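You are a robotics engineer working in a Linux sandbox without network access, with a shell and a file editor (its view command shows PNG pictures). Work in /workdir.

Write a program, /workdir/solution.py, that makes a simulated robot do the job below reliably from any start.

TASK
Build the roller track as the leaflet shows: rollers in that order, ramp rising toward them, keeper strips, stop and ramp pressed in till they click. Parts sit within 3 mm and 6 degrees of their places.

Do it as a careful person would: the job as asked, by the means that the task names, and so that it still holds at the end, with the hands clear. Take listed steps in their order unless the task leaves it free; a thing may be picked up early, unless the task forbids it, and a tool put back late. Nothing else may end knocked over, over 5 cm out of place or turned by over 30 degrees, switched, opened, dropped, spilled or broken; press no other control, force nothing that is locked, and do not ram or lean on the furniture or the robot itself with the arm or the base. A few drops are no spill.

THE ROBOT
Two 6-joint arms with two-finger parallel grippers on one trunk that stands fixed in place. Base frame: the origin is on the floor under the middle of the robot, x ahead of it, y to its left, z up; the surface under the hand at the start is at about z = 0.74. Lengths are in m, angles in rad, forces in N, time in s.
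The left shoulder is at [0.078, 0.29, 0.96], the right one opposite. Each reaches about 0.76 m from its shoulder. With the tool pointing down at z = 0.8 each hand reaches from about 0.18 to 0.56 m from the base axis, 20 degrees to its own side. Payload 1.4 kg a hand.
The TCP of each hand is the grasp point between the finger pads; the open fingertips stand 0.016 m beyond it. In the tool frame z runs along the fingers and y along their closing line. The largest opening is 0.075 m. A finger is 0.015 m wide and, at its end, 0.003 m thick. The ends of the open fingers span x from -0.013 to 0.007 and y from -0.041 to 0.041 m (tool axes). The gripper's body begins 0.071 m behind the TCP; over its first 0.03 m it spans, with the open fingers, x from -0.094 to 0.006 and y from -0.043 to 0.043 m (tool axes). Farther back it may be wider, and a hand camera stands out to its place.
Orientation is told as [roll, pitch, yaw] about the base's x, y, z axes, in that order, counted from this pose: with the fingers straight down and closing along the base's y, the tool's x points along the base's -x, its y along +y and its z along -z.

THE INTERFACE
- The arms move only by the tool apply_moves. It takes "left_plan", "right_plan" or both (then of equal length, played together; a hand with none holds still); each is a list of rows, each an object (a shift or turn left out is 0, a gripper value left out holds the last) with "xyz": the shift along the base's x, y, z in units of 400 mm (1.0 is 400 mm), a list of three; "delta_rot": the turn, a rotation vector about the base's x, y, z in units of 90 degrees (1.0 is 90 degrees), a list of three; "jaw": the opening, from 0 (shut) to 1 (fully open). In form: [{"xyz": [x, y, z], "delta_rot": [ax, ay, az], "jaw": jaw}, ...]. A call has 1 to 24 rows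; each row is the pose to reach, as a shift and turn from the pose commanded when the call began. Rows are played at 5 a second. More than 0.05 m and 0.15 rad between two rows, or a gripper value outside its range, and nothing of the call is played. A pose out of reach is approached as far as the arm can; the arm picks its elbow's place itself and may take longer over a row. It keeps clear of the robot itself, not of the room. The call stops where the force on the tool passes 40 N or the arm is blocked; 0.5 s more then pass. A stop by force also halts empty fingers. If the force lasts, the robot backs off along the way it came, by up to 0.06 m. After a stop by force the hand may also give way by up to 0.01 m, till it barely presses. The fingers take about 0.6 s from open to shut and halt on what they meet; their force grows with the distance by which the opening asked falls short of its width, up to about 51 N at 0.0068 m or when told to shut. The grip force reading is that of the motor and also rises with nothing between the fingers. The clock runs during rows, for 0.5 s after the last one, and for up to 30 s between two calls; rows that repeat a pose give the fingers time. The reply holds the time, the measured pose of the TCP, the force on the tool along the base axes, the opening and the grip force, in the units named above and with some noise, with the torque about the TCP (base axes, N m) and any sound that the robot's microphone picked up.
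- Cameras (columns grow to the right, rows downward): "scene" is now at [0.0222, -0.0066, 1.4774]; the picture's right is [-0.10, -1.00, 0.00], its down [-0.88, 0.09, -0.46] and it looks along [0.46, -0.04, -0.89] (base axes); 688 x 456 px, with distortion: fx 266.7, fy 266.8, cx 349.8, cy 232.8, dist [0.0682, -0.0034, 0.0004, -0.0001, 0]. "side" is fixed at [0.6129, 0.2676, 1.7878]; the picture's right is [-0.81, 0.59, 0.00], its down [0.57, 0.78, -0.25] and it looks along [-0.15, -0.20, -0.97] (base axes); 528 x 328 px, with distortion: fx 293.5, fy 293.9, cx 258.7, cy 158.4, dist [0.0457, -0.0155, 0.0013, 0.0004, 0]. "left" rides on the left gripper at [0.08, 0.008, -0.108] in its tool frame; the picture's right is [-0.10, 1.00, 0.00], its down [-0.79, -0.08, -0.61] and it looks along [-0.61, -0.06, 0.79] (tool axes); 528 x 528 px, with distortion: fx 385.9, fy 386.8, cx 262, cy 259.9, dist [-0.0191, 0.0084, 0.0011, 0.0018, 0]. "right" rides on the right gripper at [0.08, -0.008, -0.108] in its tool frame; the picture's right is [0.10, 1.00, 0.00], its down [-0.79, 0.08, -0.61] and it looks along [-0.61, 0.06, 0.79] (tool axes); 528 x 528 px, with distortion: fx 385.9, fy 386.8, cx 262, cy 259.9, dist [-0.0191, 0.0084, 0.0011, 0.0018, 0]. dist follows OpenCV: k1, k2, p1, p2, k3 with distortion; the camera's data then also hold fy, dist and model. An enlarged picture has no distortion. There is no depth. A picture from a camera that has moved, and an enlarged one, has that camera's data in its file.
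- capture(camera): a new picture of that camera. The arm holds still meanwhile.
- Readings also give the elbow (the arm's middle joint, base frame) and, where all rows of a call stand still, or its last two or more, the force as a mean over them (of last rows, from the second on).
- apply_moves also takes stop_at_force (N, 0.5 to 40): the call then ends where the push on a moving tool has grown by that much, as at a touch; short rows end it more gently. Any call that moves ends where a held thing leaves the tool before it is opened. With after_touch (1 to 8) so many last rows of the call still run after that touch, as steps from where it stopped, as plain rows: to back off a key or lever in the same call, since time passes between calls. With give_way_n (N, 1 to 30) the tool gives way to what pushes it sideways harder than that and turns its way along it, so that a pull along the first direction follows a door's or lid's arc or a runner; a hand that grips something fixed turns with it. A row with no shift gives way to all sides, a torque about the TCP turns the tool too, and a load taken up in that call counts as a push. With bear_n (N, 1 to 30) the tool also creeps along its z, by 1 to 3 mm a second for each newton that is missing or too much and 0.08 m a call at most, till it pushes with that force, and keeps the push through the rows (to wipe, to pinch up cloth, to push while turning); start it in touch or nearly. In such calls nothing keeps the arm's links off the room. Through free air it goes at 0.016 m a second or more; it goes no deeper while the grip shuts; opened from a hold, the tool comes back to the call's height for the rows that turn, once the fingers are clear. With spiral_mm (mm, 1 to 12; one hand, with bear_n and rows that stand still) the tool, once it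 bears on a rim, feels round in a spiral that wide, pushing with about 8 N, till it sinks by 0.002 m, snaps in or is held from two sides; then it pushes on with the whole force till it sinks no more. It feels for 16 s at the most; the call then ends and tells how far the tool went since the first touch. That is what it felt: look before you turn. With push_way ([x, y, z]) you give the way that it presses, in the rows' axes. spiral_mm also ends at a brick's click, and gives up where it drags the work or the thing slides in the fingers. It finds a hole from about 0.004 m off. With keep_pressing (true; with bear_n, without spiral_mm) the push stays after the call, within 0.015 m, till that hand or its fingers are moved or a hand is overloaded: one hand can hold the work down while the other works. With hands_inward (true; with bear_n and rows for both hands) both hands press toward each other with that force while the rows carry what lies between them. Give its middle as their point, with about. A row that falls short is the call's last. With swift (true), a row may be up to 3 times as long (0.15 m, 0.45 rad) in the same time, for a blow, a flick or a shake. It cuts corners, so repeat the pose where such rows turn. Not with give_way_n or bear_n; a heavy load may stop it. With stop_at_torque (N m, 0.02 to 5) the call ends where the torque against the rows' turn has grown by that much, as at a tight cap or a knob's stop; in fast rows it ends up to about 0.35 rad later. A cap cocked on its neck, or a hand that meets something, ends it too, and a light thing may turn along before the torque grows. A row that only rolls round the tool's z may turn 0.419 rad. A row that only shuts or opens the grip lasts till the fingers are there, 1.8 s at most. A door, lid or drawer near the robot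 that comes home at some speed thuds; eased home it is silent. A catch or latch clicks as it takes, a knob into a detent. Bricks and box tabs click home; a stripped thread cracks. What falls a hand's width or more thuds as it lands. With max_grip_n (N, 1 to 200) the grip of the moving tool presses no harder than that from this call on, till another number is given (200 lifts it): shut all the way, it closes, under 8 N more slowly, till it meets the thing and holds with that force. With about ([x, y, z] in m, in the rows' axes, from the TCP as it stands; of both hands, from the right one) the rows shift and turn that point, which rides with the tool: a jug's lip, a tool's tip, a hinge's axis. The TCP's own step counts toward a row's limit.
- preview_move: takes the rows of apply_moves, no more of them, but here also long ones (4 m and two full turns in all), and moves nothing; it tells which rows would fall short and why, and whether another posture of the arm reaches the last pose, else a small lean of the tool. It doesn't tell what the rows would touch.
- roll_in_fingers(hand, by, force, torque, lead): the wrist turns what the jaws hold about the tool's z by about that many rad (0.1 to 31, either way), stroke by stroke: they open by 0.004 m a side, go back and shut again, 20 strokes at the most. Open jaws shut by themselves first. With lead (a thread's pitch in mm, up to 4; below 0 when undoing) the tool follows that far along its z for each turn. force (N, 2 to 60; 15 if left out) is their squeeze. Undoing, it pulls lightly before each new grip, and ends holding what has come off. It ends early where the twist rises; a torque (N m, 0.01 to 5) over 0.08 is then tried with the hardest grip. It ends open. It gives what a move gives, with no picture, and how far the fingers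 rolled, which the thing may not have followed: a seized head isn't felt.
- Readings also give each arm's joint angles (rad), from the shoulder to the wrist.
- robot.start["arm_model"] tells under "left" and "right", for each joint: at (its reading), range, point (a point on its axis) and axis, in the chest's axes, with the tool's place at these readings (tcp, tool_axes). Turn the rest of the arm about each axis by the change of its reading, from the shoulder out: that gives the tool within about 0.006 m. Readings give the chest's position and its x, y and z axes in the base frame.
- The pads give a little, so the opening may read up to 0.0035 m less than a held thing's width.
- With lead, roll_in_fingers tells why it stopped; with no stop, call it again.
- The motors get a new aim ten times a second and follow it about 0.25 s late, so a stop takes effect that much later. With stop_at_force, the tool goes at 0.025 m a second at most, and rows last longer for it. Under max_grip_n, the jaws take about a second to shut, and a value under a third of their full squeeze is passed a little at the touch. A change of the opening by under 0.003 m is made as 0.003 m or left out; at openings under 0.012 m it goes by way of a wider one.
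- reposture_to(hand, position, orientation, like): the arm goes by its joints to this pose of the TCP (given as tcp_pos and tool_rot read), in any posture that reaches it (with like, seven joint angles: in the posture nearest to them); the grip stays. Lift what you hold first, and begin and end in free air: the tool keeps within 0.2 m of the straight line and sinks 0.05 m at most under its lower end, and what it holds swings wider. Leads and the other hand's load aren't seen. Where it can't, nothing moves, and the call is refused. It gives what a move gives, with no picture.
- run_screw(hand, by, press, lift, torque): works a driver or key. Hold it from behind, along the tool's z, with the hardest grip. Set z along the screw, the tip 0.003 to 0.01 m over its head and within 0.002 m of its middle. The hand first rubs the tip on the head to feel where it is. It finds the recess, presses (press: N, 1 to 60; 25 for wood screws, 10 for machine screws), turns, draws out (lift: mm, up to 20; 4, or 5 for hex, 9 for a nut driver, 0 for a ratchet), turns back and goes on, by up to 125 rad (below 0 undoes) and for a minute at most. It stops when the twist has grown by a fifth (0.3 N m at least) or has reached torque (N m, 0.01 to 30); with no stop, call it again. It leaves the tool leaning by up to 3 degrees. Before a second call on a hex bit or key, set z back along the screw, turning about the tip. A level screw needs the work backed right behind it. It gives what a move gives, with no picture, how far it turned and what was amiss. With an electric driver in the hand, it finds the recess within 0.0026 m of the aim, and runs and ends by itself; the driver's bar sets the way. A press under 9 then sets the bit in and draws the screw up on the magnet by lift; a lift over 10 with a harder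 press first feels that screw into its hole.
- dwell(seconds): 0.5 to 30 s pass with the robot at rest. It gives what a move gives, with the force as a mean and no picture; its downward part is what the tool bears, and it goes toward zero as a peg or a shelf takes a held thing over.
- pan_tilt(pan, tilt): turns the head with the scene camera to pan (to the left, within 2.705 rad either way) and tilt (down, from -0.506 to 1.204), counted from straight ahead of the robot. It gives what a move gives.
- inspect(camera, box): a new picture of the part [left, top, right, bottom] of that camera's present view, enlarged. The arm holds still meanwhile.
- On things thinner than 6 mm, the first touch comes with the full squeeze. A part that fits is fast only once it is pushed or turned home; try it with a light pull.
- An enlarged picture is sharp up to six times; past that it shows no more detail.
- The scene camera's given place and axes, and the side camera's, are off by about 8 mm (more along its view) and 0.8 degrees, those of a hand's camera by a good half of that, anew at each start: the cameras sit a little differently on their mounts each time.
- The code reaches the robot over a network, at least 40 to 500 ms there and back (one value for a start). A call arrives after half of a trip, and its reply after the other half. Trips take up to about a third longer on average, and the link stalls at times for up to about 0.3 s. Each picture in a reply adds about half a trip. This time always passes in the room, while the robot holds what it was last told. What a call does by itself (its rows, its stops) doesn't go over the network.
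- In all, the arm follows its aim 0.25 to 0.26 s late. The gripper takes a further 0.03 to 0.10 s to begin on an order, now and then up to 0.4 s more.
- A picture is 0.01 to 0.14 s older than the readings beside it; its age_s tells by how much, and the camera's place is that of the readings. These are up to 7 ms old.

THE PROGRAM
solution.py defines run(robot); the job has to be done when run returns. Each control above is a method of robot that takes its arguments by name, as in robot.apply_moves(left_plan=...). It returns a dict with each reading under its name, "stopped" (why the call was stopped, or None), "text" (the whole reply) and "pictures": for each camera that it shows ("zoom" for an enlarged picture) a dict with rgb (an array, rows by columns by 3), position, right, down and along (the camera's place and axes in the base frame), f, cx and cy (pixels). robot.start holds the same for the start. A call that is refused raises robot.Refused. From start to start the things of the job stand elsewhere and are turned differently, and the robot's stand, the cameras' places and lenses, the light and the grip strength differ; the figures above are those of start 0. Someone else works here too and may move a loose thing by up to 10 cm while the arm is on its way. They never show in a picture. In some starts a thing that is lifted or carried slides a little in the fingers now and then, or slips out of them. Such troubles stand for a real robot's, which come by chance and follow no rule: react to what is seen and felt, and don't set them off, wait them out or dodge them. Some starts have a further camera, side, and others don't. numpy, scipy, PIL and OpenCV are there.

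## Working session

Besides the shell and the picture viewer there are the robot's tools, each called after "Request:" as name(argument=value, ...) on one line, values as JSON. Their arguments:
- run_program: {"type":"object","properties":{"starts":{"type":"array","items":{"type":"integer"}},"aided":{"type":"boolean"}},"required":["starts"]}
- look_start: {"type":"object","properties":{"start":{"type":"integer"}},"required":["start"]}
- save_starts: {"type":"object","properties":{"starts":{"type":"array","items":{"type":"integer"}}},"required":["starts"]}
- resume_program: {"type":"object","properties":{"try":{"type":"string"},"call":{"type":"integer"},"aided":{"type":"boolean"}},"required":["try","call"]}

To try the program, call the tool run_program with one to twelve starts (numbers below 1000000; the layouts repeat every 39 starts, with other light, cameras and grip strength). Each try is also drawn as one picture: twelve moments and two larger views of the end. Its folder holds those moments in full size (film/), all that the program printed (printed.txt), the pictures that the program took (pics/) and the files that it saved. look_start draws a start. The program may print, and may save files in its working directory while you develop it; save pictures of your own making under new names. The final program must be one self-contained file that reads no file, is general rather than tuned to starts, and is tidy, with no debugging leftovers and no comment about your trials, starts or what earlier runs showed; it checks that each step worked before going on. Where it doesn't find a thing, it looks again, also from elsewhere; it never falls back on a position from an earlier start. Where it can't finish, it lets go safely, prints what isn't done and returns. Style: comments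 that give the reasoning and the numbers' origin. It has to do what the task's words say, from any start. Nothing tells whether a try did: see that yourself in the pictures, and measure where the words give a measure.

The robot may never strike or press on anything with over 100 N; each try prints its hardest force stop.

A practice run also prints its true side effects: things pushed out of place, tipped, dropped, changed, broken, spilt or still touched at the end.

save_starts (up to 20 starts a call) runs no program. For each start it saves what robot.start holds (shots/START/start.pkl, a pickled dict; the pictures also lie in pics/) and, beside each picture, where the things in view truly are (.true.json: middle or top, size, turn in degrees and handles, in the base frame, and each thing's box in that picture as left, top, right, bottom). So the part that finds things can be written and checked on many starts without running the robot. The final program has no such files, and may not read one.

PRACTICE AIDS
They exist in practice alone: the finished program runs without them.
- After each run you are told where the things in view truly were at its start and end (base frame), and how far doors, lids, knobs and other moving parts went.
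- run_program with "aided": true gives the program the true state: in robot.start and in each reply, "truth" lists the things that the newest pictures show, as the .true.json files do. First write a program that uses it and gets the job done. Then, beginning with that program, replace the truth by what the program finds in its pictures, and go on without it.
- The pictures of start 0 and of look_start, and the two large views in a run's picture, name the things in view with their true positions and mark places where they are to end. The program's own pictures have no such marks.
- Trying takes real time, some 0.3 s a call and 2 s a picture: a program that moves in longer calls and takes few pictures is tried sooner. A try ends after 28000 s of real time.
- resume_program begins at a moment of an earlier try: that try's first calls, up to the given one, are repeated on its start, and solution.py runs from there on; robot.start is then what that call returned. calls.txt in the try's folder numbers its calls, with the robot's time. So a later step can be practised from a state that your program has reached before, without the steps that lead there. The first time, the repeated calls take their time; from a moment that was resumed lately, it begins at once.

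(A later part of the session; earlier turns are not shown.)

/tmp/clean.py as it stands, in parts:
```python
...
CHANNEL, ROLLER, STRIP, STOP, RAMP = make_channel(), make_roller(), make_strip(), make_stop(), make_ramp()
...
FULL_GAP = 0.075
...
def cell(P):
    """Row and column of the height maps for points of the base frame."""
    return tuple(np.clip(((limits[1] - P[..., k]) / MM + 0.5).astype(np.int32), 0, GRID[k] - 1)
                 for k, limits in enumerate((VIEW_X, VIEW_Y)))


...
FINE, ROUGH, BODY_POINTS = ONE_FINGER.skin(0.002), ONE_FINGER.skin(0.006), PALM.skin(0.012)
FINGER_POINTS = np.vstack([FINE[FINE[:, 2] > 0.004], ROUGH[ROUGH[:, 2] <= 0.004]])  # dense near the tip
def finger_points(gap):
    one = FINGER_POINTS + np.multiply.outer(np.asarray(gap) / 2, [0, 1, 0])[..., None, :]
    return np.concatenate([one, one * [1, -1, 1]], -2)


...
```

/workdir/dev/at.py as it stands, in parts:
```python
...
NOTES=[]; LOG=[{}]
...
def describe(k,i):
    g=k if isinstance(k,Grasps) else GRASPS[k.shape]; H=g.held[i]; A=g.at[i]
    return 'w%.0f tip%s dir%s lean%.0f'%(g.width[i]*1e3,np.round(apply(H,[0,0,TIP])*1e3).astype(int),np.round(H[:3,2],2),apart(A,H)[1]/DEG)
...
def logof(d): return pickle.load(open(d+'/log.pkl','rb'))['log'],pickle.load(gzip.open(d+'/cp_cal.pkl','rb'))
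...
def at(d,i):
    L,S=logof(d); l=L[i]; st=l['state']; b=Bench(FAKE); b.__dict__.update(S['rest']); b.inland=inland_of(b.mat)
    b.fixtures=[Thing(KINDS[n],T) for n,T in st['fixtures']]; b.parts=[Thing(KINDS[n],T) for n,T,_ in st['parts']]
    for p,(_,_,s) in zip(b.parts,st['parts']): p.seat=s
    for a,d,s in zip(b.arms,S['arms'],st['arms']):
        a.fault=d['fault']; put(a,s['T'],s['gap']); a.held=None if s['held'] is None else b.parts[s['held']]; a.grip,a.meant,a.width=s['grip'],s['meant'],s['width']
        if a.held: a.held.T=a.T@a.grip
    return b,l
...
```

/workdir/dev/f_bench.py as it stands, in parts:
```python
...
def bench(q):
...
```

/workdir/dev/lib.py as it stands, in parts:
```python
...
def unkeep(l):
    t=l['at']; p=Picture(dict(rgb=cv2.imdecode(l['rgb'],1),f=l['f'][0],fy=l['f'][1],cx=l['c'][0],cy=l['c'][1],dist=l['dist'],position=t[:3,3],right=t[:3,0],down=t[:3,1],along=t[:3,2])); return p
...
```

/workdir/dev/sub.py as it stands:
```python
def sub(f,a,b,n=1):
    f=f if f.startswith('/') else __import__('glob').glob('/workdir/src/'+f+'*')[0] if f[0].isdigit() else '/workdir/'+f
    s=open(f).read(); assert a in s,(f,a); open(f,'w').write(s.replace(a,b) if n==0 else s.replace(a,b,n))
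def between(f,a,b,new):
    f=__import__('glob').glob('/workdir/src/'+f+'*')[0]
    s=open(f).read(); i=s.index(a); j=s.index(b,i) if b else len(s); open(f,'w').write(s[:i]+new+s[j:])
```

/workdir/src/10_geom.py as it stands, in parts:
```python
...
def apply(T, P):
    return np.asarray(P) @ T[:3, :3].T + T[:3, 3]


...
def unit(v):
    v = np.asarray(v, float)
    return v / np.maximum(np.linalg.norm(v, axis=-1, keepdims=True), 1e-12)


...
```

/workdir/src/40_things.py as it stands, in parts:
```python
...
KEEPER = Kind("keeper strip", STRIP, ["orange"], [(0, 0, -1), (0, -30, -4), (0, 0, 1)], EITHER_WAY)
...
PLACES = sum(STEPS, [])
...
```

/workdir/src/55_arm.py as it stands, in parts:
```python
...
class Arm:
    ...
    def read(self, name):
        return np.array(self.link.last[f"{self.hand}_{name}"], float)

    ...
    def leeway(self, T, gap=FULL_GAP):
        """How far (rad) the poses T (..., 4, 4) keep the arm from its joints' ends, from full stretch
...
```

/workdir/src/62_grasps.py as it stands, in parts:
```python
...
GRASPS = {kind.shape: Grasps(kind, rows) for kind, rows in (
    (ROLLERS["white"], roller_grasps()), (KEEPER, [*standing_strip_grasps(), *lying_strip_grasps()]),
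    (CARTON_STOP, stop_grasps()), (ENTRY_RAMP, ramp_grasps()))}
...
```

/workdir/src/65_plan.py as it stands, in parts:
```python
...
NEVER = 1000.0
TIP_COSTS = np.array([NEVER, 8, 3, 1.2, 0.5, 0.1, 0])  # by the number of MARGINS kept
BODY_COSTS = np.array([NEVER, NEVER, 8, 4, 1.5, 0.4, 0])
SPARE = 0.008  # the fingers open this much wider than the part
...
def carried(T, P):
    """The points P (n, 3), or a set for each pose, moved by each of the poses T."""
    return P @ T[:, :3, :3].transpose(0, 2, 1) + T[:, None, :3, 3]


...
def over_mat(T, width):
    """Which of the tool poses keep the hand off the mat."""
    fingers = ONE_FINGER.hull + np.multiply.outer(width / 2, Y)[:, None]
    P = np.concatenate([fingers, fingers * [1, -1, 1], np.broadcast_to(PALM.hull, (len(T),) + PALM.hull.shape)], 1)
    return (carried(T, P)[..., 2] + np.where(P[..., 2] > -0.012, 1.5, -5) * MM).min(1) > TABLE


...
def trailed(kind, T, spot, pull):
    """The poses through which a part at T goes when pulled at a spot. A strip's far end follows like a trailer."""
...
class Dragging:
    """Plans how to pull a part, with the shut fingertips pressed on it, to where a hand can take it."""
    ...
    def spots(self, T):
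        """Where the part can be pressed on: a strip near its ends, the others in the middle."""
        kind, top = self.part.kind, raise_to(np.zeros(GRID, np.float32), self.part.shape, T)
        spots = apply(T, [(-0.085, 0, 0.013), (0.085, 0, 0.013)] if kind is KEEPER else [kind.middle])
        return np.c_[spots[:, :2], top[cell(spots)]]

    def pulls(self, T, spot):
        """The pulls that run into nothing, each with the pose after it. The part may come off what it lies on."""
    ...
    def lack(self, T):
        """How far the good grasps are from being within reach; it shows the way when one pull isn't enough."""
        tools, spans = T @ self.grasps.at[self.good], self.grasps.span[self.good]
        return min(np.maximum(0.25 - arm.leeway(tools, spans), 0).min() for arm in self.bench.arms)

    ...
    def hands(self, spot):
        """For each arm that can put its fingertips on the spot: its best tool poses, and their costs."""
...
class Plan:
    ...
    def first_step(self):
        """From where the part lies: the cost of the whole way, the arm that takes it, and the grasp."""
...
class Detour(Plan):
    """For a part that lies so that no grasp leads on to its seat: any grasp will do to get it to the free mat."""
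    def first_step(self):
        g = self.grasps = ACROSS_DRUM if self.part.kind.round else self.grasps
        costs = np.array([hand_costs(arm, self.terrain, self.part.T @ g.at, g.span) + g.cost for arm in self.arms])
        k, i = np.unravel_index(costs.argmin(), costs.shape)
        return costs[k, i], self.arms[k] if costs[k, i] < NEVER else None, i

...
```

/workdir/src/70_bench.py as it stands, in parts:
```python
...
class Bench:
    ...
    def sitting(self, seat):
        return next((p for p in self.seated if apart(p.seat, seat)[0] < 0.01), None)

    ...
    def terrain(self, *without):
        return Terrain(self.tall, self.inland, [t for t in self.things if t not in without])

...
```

```bash
cd /workdir; grep -n "drag\|TROUBLE" runs/053_start3011/notes.txt | head -20; cat > /tmp/t1.py <<'E'
exec(open('/workdir/dev/at.py').read())
import time
b,l=at('/workdir/runs/053_start3011',77)
print(b.inland)
for p in b.parts:
    if p.kind is KEEPER: print(np.round(p.T[:3,3],3), np.round(p.T[:3,0],2), np.round(p.T[:3,2],2), p.seat is not None)
p=[p for p in b.parts if p.kind is KEEPER and p.seat is None and p.T[0,3]<0.25][0]
g=GRASPS[STRIP]; ter=b.terrain(p)
for arm in b.arms:
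    T=p.T@g.at
    lee=arm.leeway(T,np.minimum(g.span+SPARE,FULL_GAP))
    om=over_mat(T,g.span+SPARE)
    # terrain only
    tip = np.tile(FINGER_POINTS[:, 2] > -0.012, 2)
    costs=NEVER*~om*1.0
    for step in ("body","open","shut"):
        i=np.flatnonzero(costs<NEVER)
        points = BODY_POINTS if step == "body" else finger_points(g.span[i] + SPARE * (step == "open"))
        room = ter.room(carried(T[i], points))
        cost = BODY_COSTS[room] if step == "body" else np.where(tip, TIP_COSTS[room], BODY_COSTS[room]) / 2
        costs[i] += cost.max(1, initial=0) + NEVER * (cost >= NEVER / 2).any(1)
    ok=np.flatnonzero(costs<NEVER)
    print(arm.hand,len(ok))
    for i in ok[np.argsort(-lee[ok])][:12]: print('  lee %.3f ter %.1f g %.1f'%(lee[i],costs[i],g.cost[i]),describe(g,i))
E
python3 /tmp/t1.py
```

```text
374: drag depth 0 39 6.3
375:drag keeper strip right [ 0.221 -0.183  0.765] [-0.56 -0.12 -0.82] [-0.038 -0.092  0.   ]
408:TROUBLE a part is missing
436:TROUBLE a part is missing
464:TROUBLE a part is missing
492:TROUBLE a part is missing
520:TROUBLE a part is missing
548:TROUBLE a part is missing
[[ 0.255 -0.552]
 [ 0.92   0.646]]
[ 0.223 -0.269  0.747] [-0.04 -1.   -0.01] [-1.    0.04 -0.02] False
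[ 0.368 -0.057  0.743] [ 0. -1.  0.] [0. 0. 1.] True
[0.368 0.149 0.743] [ 0. -1.  0.] [0. 0. 1.] True
[ 0.312 -0.057  0.743] [ 0. -1.  0.] [0. 0. 1.] True
left 908
  lee 0.015 ter 0.0 g 3.3 w38 tip[-80   3  19] dir[ 0.5  -0.86  0.06] lean0
  lee 0.006 ter 0.0 g 2.8 w38 tip[-60   3  19] dir[ 0.5  -0.86  0.06] lean0
  lee -0.003 ter 0.0 g 2.4 w38 tip[-40   3  19] dir[ 0.5  -0.86  0.06] lean0
  lee -0.004 ter 0.0 g 2.6 w38 tip[-80   2  19] dir[ 0.26 -0.96  0.07] lean0
  lee -0.012 ter 0.3 g 2.1 w38 tip[-20   3  19] dir[ 0.5  -0.86  0.06] lean0
  lee -0.013 ter 0.0 g 2.0 w38 tip[-60   2  19] dir[ 0.26 -0.96  0.07] lean0
  lee -0.014 ter 5.2 g 3.4 w38 tip[20  4 19] dir[ 0.71 -0.71  0.05] lean0
  lee -0.021 ter 0.8 g 2.0 w38 tip[ 0  3 19] dir[ 0.5  -0.86  0.06] lean0
  lee -0.022 ter 0.0 g 1.6 w38 tip[-40   2  19] dir[ 0.26 -0.96  0.07] lean0
  lee -0.023 ter 0.5 g 3.6 w38 tip[40  4 19] dir[ 0.71 -0.71  0.05] lean0
  lee -0.030 ter 0.5 g 2.1 w38 tip[20  3 19] dir[ 0.5  -0.86  0.06] lean0
  lee -0.059 ter 0.0 g 2.3 w38 tip[-80   0  19] dir[ 0.5  -0.87  0.  ] lean0
right 908
  lee 0.093 ter 3.1 g 27.8 w38 tip[-60   3  19] dir[ 0.5  -0.86  0.06] lean15
  lee 0.084 ter 0.4 g 27.4 w38 tip[-40   3  19] dir[ 0.5  -0.86  0.06] lean15
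  lee 0.075 ter 0.8 g 27.1 w38 tip[-20   3  19] dir[ 0.5  -0.86  0.06] lean15
  lee 0.051 ter 2.8 g 28.2 w38 tip[-60   3  19] dir[ 0.5  -0.87  0.  ] lean15
  lee 0.042 ter 0.0 g 27.8 w38 tip[-40   3  19] dir[ 0.5  -0.87  0.  ] lean15
  lee 0.033 ter 0.3 g 27.6 w38 tip[-20   3  19] dir[ 0.5  -0.87  0.  ] lean15
  lee 0.032 ter 0.1 g 32.7 w38 tip[80  3 19] dir[-0.5  -0.86  0.06] lean28
  lee 0.031 ter 0.0 g 2.6 w38 tip[-80   2  19] dir[ 0.26 -0.96  0.07] lean0
  lee 0.024 ter 0.0 g 2.3 w38 tip[-80   0  19] dir[ 0.   -1.    0.07] lean0
  lee 0.022 ter 0.0 g 2.0 w38 tip[-60   2  19] dir[ 0.26 -0.96  0.07] lean0
  lee 0.015 ter 0.0 g 1.8 w38 tip[-60   0  19] dir[ 0.   -1.    0.07] lean0
  lee 0.014 ter 0.0 g 2.6 w38 tip[-80   2  19] dir[-0.26 -0.96  0.07] lean0
```

```bash
cd /workdir; cat src/15_arm.py; grep -n "def leeway" -A22 src/55_arm.py; cat > /tmp/t2.py <<'E'
exec(open('/workdir/dev/at.py').read())
L,S=logof('/workdir/runs/053_start3011')
for i,l in enumerate(L):
    if 70<=i<=80: print(i,l.get('tag'),l.get('hand'))
E
python3 /tmp/t2.py; cat dev/multi.py | head -30
```

```text
# ---------------------------------------------------------------- the arm's geometry

# Ranges, and the joints' places at zero angles (from robot.start["arm_model"]; the same for both
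# arms but mirrored).
Q_LOW = np.array([-2.583, -1.535, 0.035, -1.535, 0.035, -2.059])
Q_HIGH = np.array([3.019, 2.059, 3.054, 1.535, 3.106, 2.059])
UPPER_ARM, FOREARM, WRIST_LINK = 0.264, float(np.hypot(0.06, 0.245)), 0.074
WRIST_TO_TCP = np.array([0.044, 0.0, 0.1663])  # tool axes
LEAST_BEND = 0.12  # the elbow is never straightened further; that costs 1 mm of reach
WORKING_BEND = 0.38  # with the elbow straighter than this the readings stray by up to a centimetre


def chain(hand, q):
    """Tool pose, and a point on and the direction of each joint's axis, at joint angles q."""
    s = SIDE[hand]
    points = np.array([[0.06, 0.3 * s, 0.96], [0.08, 0.3 * s, 0.96], [0.08, 0.3 * s, 1.224],
                       [0.02, 0.3 * s, 1.469], [0.02, 0.3 * s, 1.543], [0.02, 0.3 * s, 1.543]])
    axes = np.array([[0, 0, -s], [0, 1, 0], [0, 1, 0], [0, 1, 0], [-s, 0, 0], [0, 1, 0]], float)
    T = np.eye(4)
    for i in range(6):
        R = rot(axes[i] * q[i])
        T = T @ pose(R, points[i] - R @ points[i])
        points[i], axes[i] = apply(T, points[i]), T[:3, :3] @ axes[i]
    return T @ pose([[1, 0, 0], [0, 0, -s], [0, s, 0]], [0.064, 0.1337 * s, 1.543]), points, axes


def joint_angles(hand, T):
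    """Joint angles for the tool poses T (..., 4, 4), elbow up, and how far the arm could still stretch."""
    s = SIDE[hand]
    R = T[..., :3, :3]
    W = T[..., :3, 3] - R @ WRIST_TO_TCP - [0.06, 0.3 * s, 0.96]
    swing = np.arctan2(W[..., 1], W[..., 0])
    c, n = np.cos(swing)[..., None], np.sin(swing)[..., None]
    outward, sideways, upward = c * R[..., 0, :] + n * R[..., 1, :], c * R[..., 1, :] - n * R[..., 0, :], R[..., 2, :]
    q5 = np.arccos(np.clip(-s * sideways[..., 2], -1, 1))
    pitch = np.arctan2(outward[..., 2], upward[..., 2]) % (2 * np.pi)
    out = np.hypot(W[..., 0], W[..., 1]) - 0.02 - WRIST_LINK * np.sin(pitch)
    high = W[..., 2] - WRIST_LINK * np.cos(pitch)
    span = np.hypot(out, high)
    cosine = (span ** 2 - UPPER_ARM ** 2 - FOREARM ** 2) / (2 * UPPER_ARM * FOREARM)
    bend = np.arccos(np.clip(cosine, -1, np.cos(LEAST_BEND)))
    q2 = np.arctan2(out, high) - np.arctan2(FOREARM * np.sin(bend), UPPER_ARM + FOREARM * np.cos(bend))
    q3 = bend + np.arctan2(0.06, 0.245)
    across = np.cos(pitch)[..., None] * outward - np.sin(pitch)[..., None] * upward
    q6 = s * np.arctan2(across[..., 1], across[..., 0])
    return np.stack([-s * swing, q2, q3, pitch - q2 - q3, q5, q6], -1), UPPER_ARM + FOREARM - MM - span


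def tool_poses(hand, q):
    """The tool poses for many sets of joint angles q (..., 6)."""
    s, flat = SIDE[hand], q.reshape(-1, 6)
    leans = np.cumsum(flat[:, 1:4], axis=1) - [0, np.arctan2(0.06, 0.245), 0]
    links = UPPER_ARM, FOREARM, WRIST_LINK
    out, high = 0.02 + np.sin(leans) @ links, np.cos(leans) @ links
    T = np.tile(np.eye(4), (len(flat), 1, 1))
    T[:, :3, :3] = (Rotation.from_euler("ZYX", np.c_[-s * flat[:, 0], leans[:, 2], -s * flat[:, 4]]).as_matrix()
                    @ Rotation.from_rotvec(np.outer(flat[:, 5], [0, 1, 0])).as_matrix()
                    @ [[1, 0, 0], [0, 0, -s], [0, s, 0]])
    wrists = np.c_[0.06 + out * np.cos(flat[:, 0]), s * (0.3 - out * np.sin(flat[:, 0])), 0.96 + high]
    T[:, :3, 3] = wrists + T[:, :3, :3] @ WRIST_TO_TCP
    return T.reshape(q.shape[:-1] + (4, 4))


CAMERA = np.array([90, 0, -120]) * MM  # the middle of its housing, in tool axes
# The shut hand as balls (tool axes: x, y, z, radius; and the side on which each moves as the fingers open):
# fingertips, the fingers' roots, the body's corners, camera and wrist.
HAND_BALLS = np.array([(x, side * y, z, radius, side * opens) for side in (1, -1) for x, y, z, radius, opens in (
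    (0, 0, 10, 7, 1), (0, 12, -55, 12, 1), (-45, 12, -50, 12, 1), (-85, 12, -55, 13, 1),
    (0, 32, -78, 13, 0), (-85, 32, -78, 13, 0))]
    + [(*CAMERA / MM, 28, 0), (-44, 0, -166, 40, 0)]) * [MM, MM, MM, MM, 0.5]
DECK = np.array([0.163, 0.47, 0.865])  # the robot refuses to move a hand in here: x, y and z of the corner


def body_room(hand, T, q, gap):
    """How far hands at the poses T (joint angles q) stay from the deck, the head's post and the own upper arm."""
    balls = HAND_BALLS[:, :3] + np.multiply.outer(gap, np.outer(HAND_BALLS[:, 4], [0, 1, 0]))
    P = balls @ np.swapaxes(T[..., :3, :3], -1, -2) + T[..., None, :3, 3]
    swing, lean = -SIDE[hand] * q[..., :1], q[..., 1:2]
    outward = np.stack([np.cos(swing), np.sin(swing), 0 * swing], -1)
    along = outward * np.sin(lean)[..., None] + UP * np.cos(lean)[..., None]
    off = P - [0.06, 0.3 * SIDE[hand], 0.96] - 0.02 * outward
    off -= along * np.clip((off * along).sum(-1, keepdims=True), -0.03, UPPER_ARM)
    room = np.min([np.linalg.norm(off, axis=-1) - 0.045, np.hypot(P[..., 0], P[..., 1]) - 0.06,
                   np.max([P[..., 0] - DECK[0], np.abs(P[..., 1]) - DECK[1], P[..., 2] - DECK[2]], axis=0)], axis=0)
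    return (room - HAND_BALLS[:, 3]).min(-1)


def gravity_torques(hand, q):
    """The joints' loads (N m) under guessed link masses; only their trend with posture matters."""
    T, P, A = chain(hand, q)
    masses = np.array([0, 1.2, 1.0, 0.4, 0.35, 0.8])
    centres = np.vstack([P[0], (P[1:4] + P[2:5]) / 2, P[4], apply(T, [-0.03, 0, -0.09])])
    return np.array([np.cross(masses[i:] @ (centres[i:] - P[i]), -9.81 * UP) @ A[i] for i in range(6)])
103:    def leeway(self, T, gap=FULL_GAP):
104-        """How far (rad) the poses T (..., 4, 4) keep the arm from its joints' ends, from full stretch
105-        and from the robot's body; 0.1 m counts as 1 rad there."""
106-        shape, T = T.shape[:-2], T.reshape(-1, 4, 4)
107-        links, slack = joint_angles(self.hand, inv(self.base) @ T)
108-        q = links - self.bend(np.array([0, 1.0, 1.0, 0.9, 1.57, 0]))
109-        straight = np.minimum(q[:, 2], links[:, 2]) - np.arctan2(0.06, 0.245) - WORKING_BEND
110-        straight = np.where(straight > 0, straight, 4 * (slack - 0.008))
111-        leeway = np.minimum(np.minimum(q - Q_LOW, Q_HIGH - q).min(1), straight)
112-        # The body must be clear of the hand where it truly is, and where the robot takes it to be.
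113-        i = np.flatnonzero((T[:, 0, 3] < 0.4) & (leeway > -0.2))
114-        if len(i):
115-            rooms = [body_room(self.hand, at, q[i], np.broadcast_to(gap, len(T))[i])
116-                     for at in (T[i], tool_poses(self.hand, q[i]))]
117-            leeway[i] = np.minimum(leeway[i], 10 * (np.minimum(rooms[0] + 0.004, rooms[1]) - 0.003))
118-        return leeway.reshape(shape)
119-
120-    def camera_slopes(self, q):
121-        """The camera's pose, and its small motions (own frame) by each fault and by each joint."""
122-        T, P, A = chain(self.hand, q + self.bend(q))
123-        camera = T @ self.mount
124-        joints = adjoint(inv(camera)) @ np.vstack([np.cross(P, A).T, A.T])
125-        camera = self.base @ camera
70 held left
71 held left
72 held left
73 offered right
74 held right
75 held right
76 sits right
77 loose right
78 view None
79 search None
80 search None
# multi.py run start:idx ... : kept pictures of several tries with their items
exec(open('/workdir/dev/lib.py').read())
import functools
@functools.lru_cache(1)
def L(s): return pickle.load(open('/workdir/runs/%s_start%s/log.pkl'%(sys.argv[1],s),'rb'))['log']
ims=[]
for a in sys.argv[2:]:
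    s,i=a.split(':'); l=L(s)[int(i)]; p=unkeep(l); items=[(KINDS[n].shape,inv(p.at)@T) for n,T in l.get('items',[])][:1 if l['tag']!='view' else None]; hid=[]
    if l.get('mount') is not None: g=make_gripper(l['gap']); del g.planes[-1]; hid=[(g,inv(l['mount']),0)]
    ims.append(overlay(p,items,hid,scale=400/p.size[0],gam=.75,step=5)[:330])
mont(ims,4,'/tmp/m.png',None,sys.argv[2:])
```

```bash
cd /workdir; cat > /tmp/t2.py <<'E'
exec(open('/workdir/dev/at.py').read())
L,S=logof('/workdir/runs/053_start3011')
views=[i for i,l in enumerate(L) if l.get('tag')=='view']
print(views)
l=L[views[0]]; p=unkeep(l)
rgb=p.rgb.copy()
area=S['rest']['area']
print(rgb.shape, area.shape)
c=cv2.findContours(area,cv2.RETR_EXTERNAL,cv2.CHAIN_APPROX_SIMPLE)[0]
s=rgb.shape[0]/area.shape[0]
cv2.drawContours(rgb,[np.round(k*s).astype(np.int32) for k in c],-1,(255,0,255),1)
cv2.imwrite('/tmp/m.png',rgb[...,::-1])
E
python3 /tmp/t2.py
```

```text
[0, 25, 39, 60, 78, 91, 104, 117, 130, 143]
(820, 1560, 3) (820, 1560)
```

View /tmp/m.png

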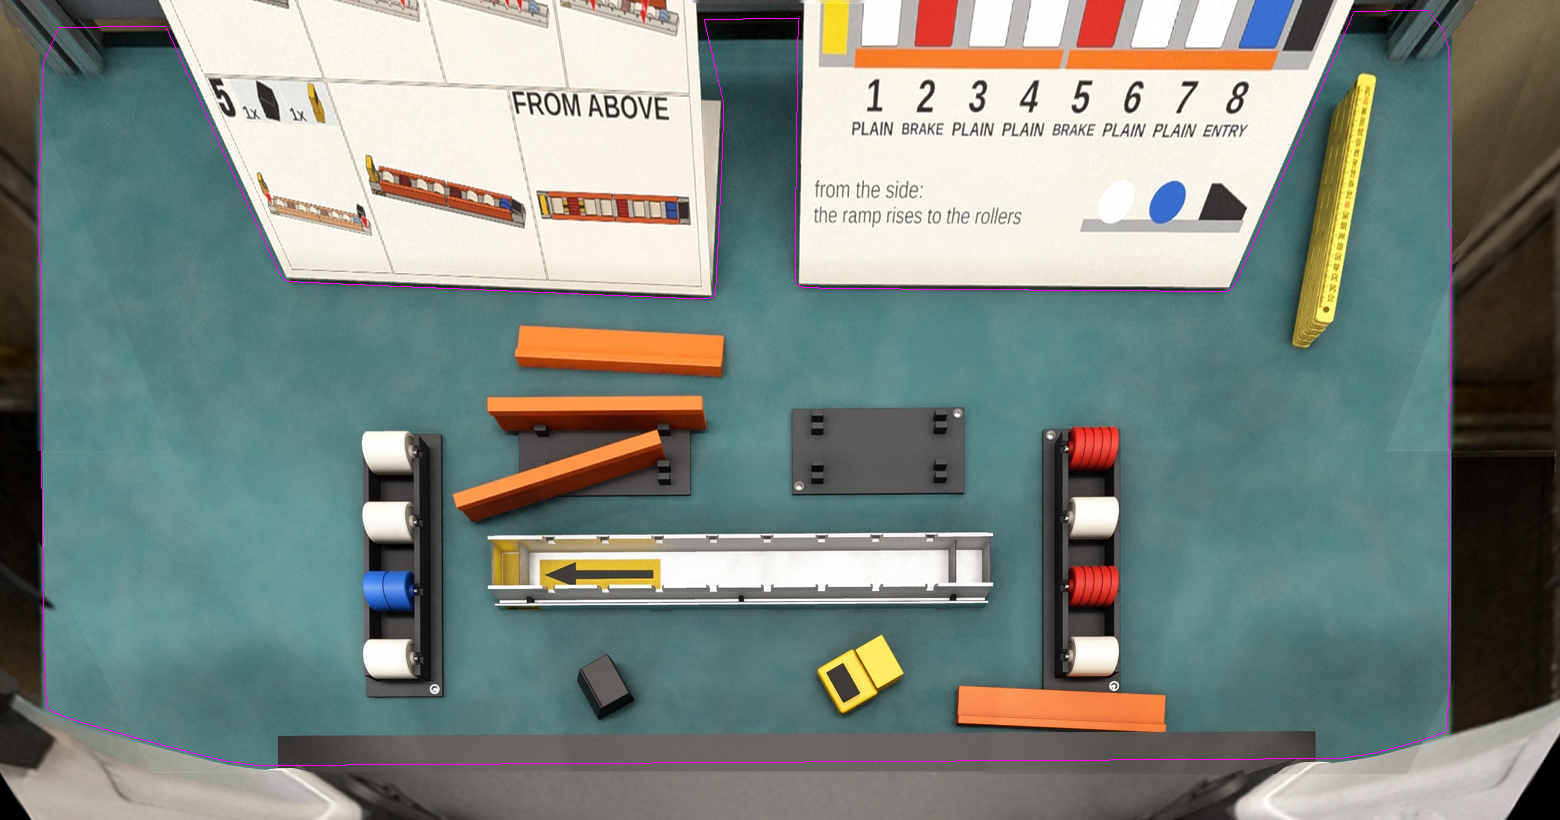

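```bash
cd /workdir; cat > /tmp/e.py <<'E'
exec(open('/workdir/dev/sub.py').read())
between('65','''        """The pulls that run into nothing, each with''','''    def lack(self, T):''','''        """The pulls that run into nothing and lead no nearer to the mat's edge, each with the pose after it.
        The part may come off what it lies on. A strip is not pushed end on, since it would swerve."""
        kind, skin = self.part.kind, self.part.kind.skin[::4]
        rubbing, on_mat = (self.rest.room(apply(T, skin)) < 3).sum(), self.bench.mat[cell(apply(T, skin))].mean()
        overhang, tail = self.rest.overhang(apply(T, skin)).max(), apply(T, kind.middle) - spot
        for pull in self.PULLS:
            poses = trailed(kind, T, spot, pull)
            P = carried(poses, skin)
            free = (self.rest.room(P) < 3).sum(1).max() <= rubbing
            inland = self.rest.overhang(P).max() < overhang + 0.004
            pushed = kind is KEEPER and unit(pull) @ unit(tail) > 0.5
            if free and inland and not pushed and self.bench.mat[cell(P[-1])].mean() >= min(on_mat, 0.9):
                yield pull, poses[-1]

''')
E
cat dev/sub.py; python3 /tmp/e.py; sed -n 128,150p src/65_plan.py
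```

```text
def sub(f,a,b,n=1):
    f=f if f.startswith('/') else __import__('glob').glob('/workdir/src/'+f+'*')[0] if f[0].isdigit() else '/workdir/'+f
    s=open(f).read(); assert a in s,(f,a); open(f,'w').write(s.replace(a,b) if n==0 else s.replace(a,b,n))
def between(f,a,b,new):
    f=__import__('glob').glob('/workdir/src/'+f+'*')[0]
    s=open(f).read(); i=s.index(a); j=s.index(b,i) if b else len(s); open(f,'w').write(s[:i]+new+s[j:])
        cradled = part.kind.round and any(map(part.lies_at, cradles(bench.fixtures)))
        held_fast = cradled or part.lies_at(bench.channel.T @ seat)
        self.cost, self.way = (NEVER, None) if held_fast or not len(usable) else self.best()

    def spots(self, T):
        """Where the part can be pressed on: a strip near its ends, the others in the middle."""
        kind, top = self.part.kind, raise_to(np.zeros(GRID, np.float32), self.part.shape, T)
        spots = apply(T, [(-0.085, 0, 0.013), (0.085, 0, 0.013)] if kind is KEEPER else [kind.middle])
        return np.c_[spots[:, :2], top[cell(spots)]]

    def pulls(self, T, spot):
        """The pulls that run into nothing and lead no nearer to the mat's edge, each with the pose after it.
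        The part may come off what it lies on. A strip is not pushed end on, since it would swerve."""
        kind, skin = self.part.kind, self.part.kind.skin[::4]
        rubbing, on_mat = (self.rest.room(apply(T, skin)) < 3).sum(), self.bench.mat[cell(apply(T, skin))].mean()
        overhang, tail = self.rest.overhang(apply(T, skin)).max(), apply(T, kind.middle) - spot
        for pull in self.PULLS:
            poses = trailed(kind, T, spot, pull)
            P = carried(poses, skin)
            free = (self.rest.room(P) < 3).sum(1).max() <= rubbing
            inland = self.rest.overhang(P).max() < overhang + 0.004
            pushed = kind is KEEPER and unit(pull) @ unit(tail) > 0.5
            if free and inland and not pushed and self.bench.mat[cell(P[-1])].mean() >= min(on_mat, 0.9):
```

```bash
cd /workdir; cat > /tmp/t1.py <<'E'
exec(open('/workdir/dev/at.py').read())
import time
b,l=at('/workdir/runs/053_start3011',77)
p=[p for p in b.parts if p.kind is KEEPER and p.seat is None and p.T[0,3]<0.25][0]
seat=[s for k,s in PLACES if k is KEEPER and not b.sitting(s)][0]
t=time.time()
d=Dragging(b,p,seat)
print(time.time()-t,d.cost,NOTES)
if d.way:
    arm,T,pull,end=d.way
    print(arm.hand,np.round(T[:3,3],3),np.round(T[:3,2],2),np.round(pull,3),np.round(end[:3,3],3),np.round(end[:3,0],2))
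for s in d.spots(p.T):
    print('spot',np.round(s,3),[(a.hand,np.round(c[:2],1)) for a,t,c in d.hands(s)],[np.round(q*1e3)[:2].tolist() for q,_ in d.pulls(p.T,s)])
de=Detour(b,p,seat); print(de.first_step())
E
python3 /tmp/t1.py
```

```text
1.4778971672058105 7.78103429142742 [' drag depth 0 7 31.7', ' drag depth 1 25 7.8']
right [ 0.215 -0.189  0.767] [-0.33 -0.07 -0.94] [-0.     0.025  0.   ] [ 0.223 -0.244  0.747] [-0.04 -1.   -0.01]
spot [ 0.214 -0.184  0.75 ] [('left', array([0.3, 0.3])), ('right', array([0.1, 0.1]))] [[-10.0, 23.0], [-0.0, 25.0], [-0.0, 45.0]]
spot [ 0.206 -0.354  0.749] [('right', array([0.1, 0.1]))] [[0.0, -25.0], [0.0, -45.0], [0.0, -70.0], [0.0, -100.0]]
(np.float64(29.56870662839982), <__main__.Arm object at 0x7fcff21f5950>, np.int64(1755))
```

```bash
cd /workdir; grep -n "TROUBLE\|drag \|^pick keeper\|SEATED keeper" runs/053_start3014/notes.txt | cut -c1-170 | head -40; python3 dev/multi.py 053 3014:92 3014:94 3014:95 3014:97 3014:99 3014:100 3014:101 3014:102
```

```text
264:pick keeper strip left cost 0.8 [0.493 0.085 0.763] w13 tip[ 0  0 30] dir[-0.17  0.   -0.98] lean0
274:TROUBLE stopped in row 6 (left hand): the held thing left the tool; the commanded pose is now the measured one
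279:pick keeper strip left cost 1.0 [0.493 0.084 0.763] w13 tip[52  0 30] dir[ 0.  0. -1.] lean0
307:SEATED keeper strip t 863 [([0.432, 0.018, 0.763], -94.0, 0)] [([0.397, -0.083, 0.756], -94.0, 0)]
318:pick keeper strip right cost 7.5 [ 0.557 -0.359  0.748] w38 tip[40 -3 19] dir[ 0. -1.  0.] lean0
322:pick keeper strip right cost 7.6 [ 0.559 -0.378  0.747] w38 tip[-60  -3  19] dir[ 0. -1.  0.] lean0
326:pick keeper strip right cost 7.5 [ 0.559 -0.367  0.745] w38 tip[40 -3 19] dir[ 0. -1.  0.] lean0
330:TROUBLE the pictures of the keeper strip disagree
334:pick keeper strip left cost 8.0 [0.623 0.191 0.745] w38 tip[40 -1 19] dir[-0.26 -0.97  0.  ] lean0
375:SEATED keeper strip t 1095 [([0.418, -0.189, 0.763], 86.0, 0)] [([0.397, -0.083, 0.756], -94.0, 0)]
385:pick keeper strip right cost 9.1 [ 0.559 -0.359  0.746] w38 tip[40 -1 19] dir[-0.26 -0.97  0.  ] lean0
427:SEATED keeper strip t 1248 [([0.362, -0.185, 0.763], -94.0, 0)] [([0.397, -0.083, 0.756], -94.0, 0)]
437: drag depth 0 18 3.2
438:drag keeper strip right [ 0.452 -0.232  0.768] [ 0.  0. -1.] [ 0.023 -0.01   0.   ]
447: drag depth 0 13 3.3
448:drag keeper strip right [ 0.462 -0.065  0.763] [ 0.  0. -1.] [0.017 0.042 0.   ]
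456: drag depth 0 23 2.3
457:drag keeper strip right [ 0.455 -0.031  0.794] [ 0.  0. -1.] [0.025 0.    0.   ]
464:TROUBLE the keeper strip is not where it was
468: drag depth 0 34 3.4
469:drag keeper strip left [ 0.467 -0.035  0.765] [ 0.33 -0.08 -0.94] [0.025 0.    0.   ]
479: drag depth 0 21 2.3
480:drag keeper strip right [ 0.438 -0.202  0.794] [ 0.  0. -1.] [ 0.023 -0.01   0.   ]
487:TROUBLE the keeper strip is not where it was
491: drag depth 0 21 2.3
492:drag keeper strip right [ 0.438 -0.202  0.794] [ 0.  0. -1.] [ 0.023 -0.01   0.   ]
499:TROUBLE the keeper strip is not where it was
503: drag depth 0 21 2.3
504:drag keeper strip right [ 0.438 -0.201  0.794] [ 0.  0. -1.] [ 0.023 -0.01   0.   ]
511:TROUBLE the keeper strip is not where it was
515: drag depth 0 21 2.4
516:drag keeper strip right [ 0.439 -0.203  0.795] [ 0.26  0.22 -0.94] [ 0.023 -0.01   0.   ]
524: drag depth 0 34 3.0
525:drag keeper strip left [ 0.467 -0.035  0.765] [ 0.33 -0.08 -0.94] [0.025 0.    0.   ]
535: drag depth 0 22 2.3
536:drag keeper strip right [ 0.452 -0.032  0.8  ] [ 0.  0. -1.] [0.025 0.    0.   ]
543:TROUBLE the keeper strip is not where it was
547: drag depth 0 22 2.3
548:drag keeper strip left [ 0.453 -0.027  0.801] [ 0.33 -0.09 -0.94] [0.025 0.    0.   ]
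555:TROUBLE the keeper strip is not where it was
```

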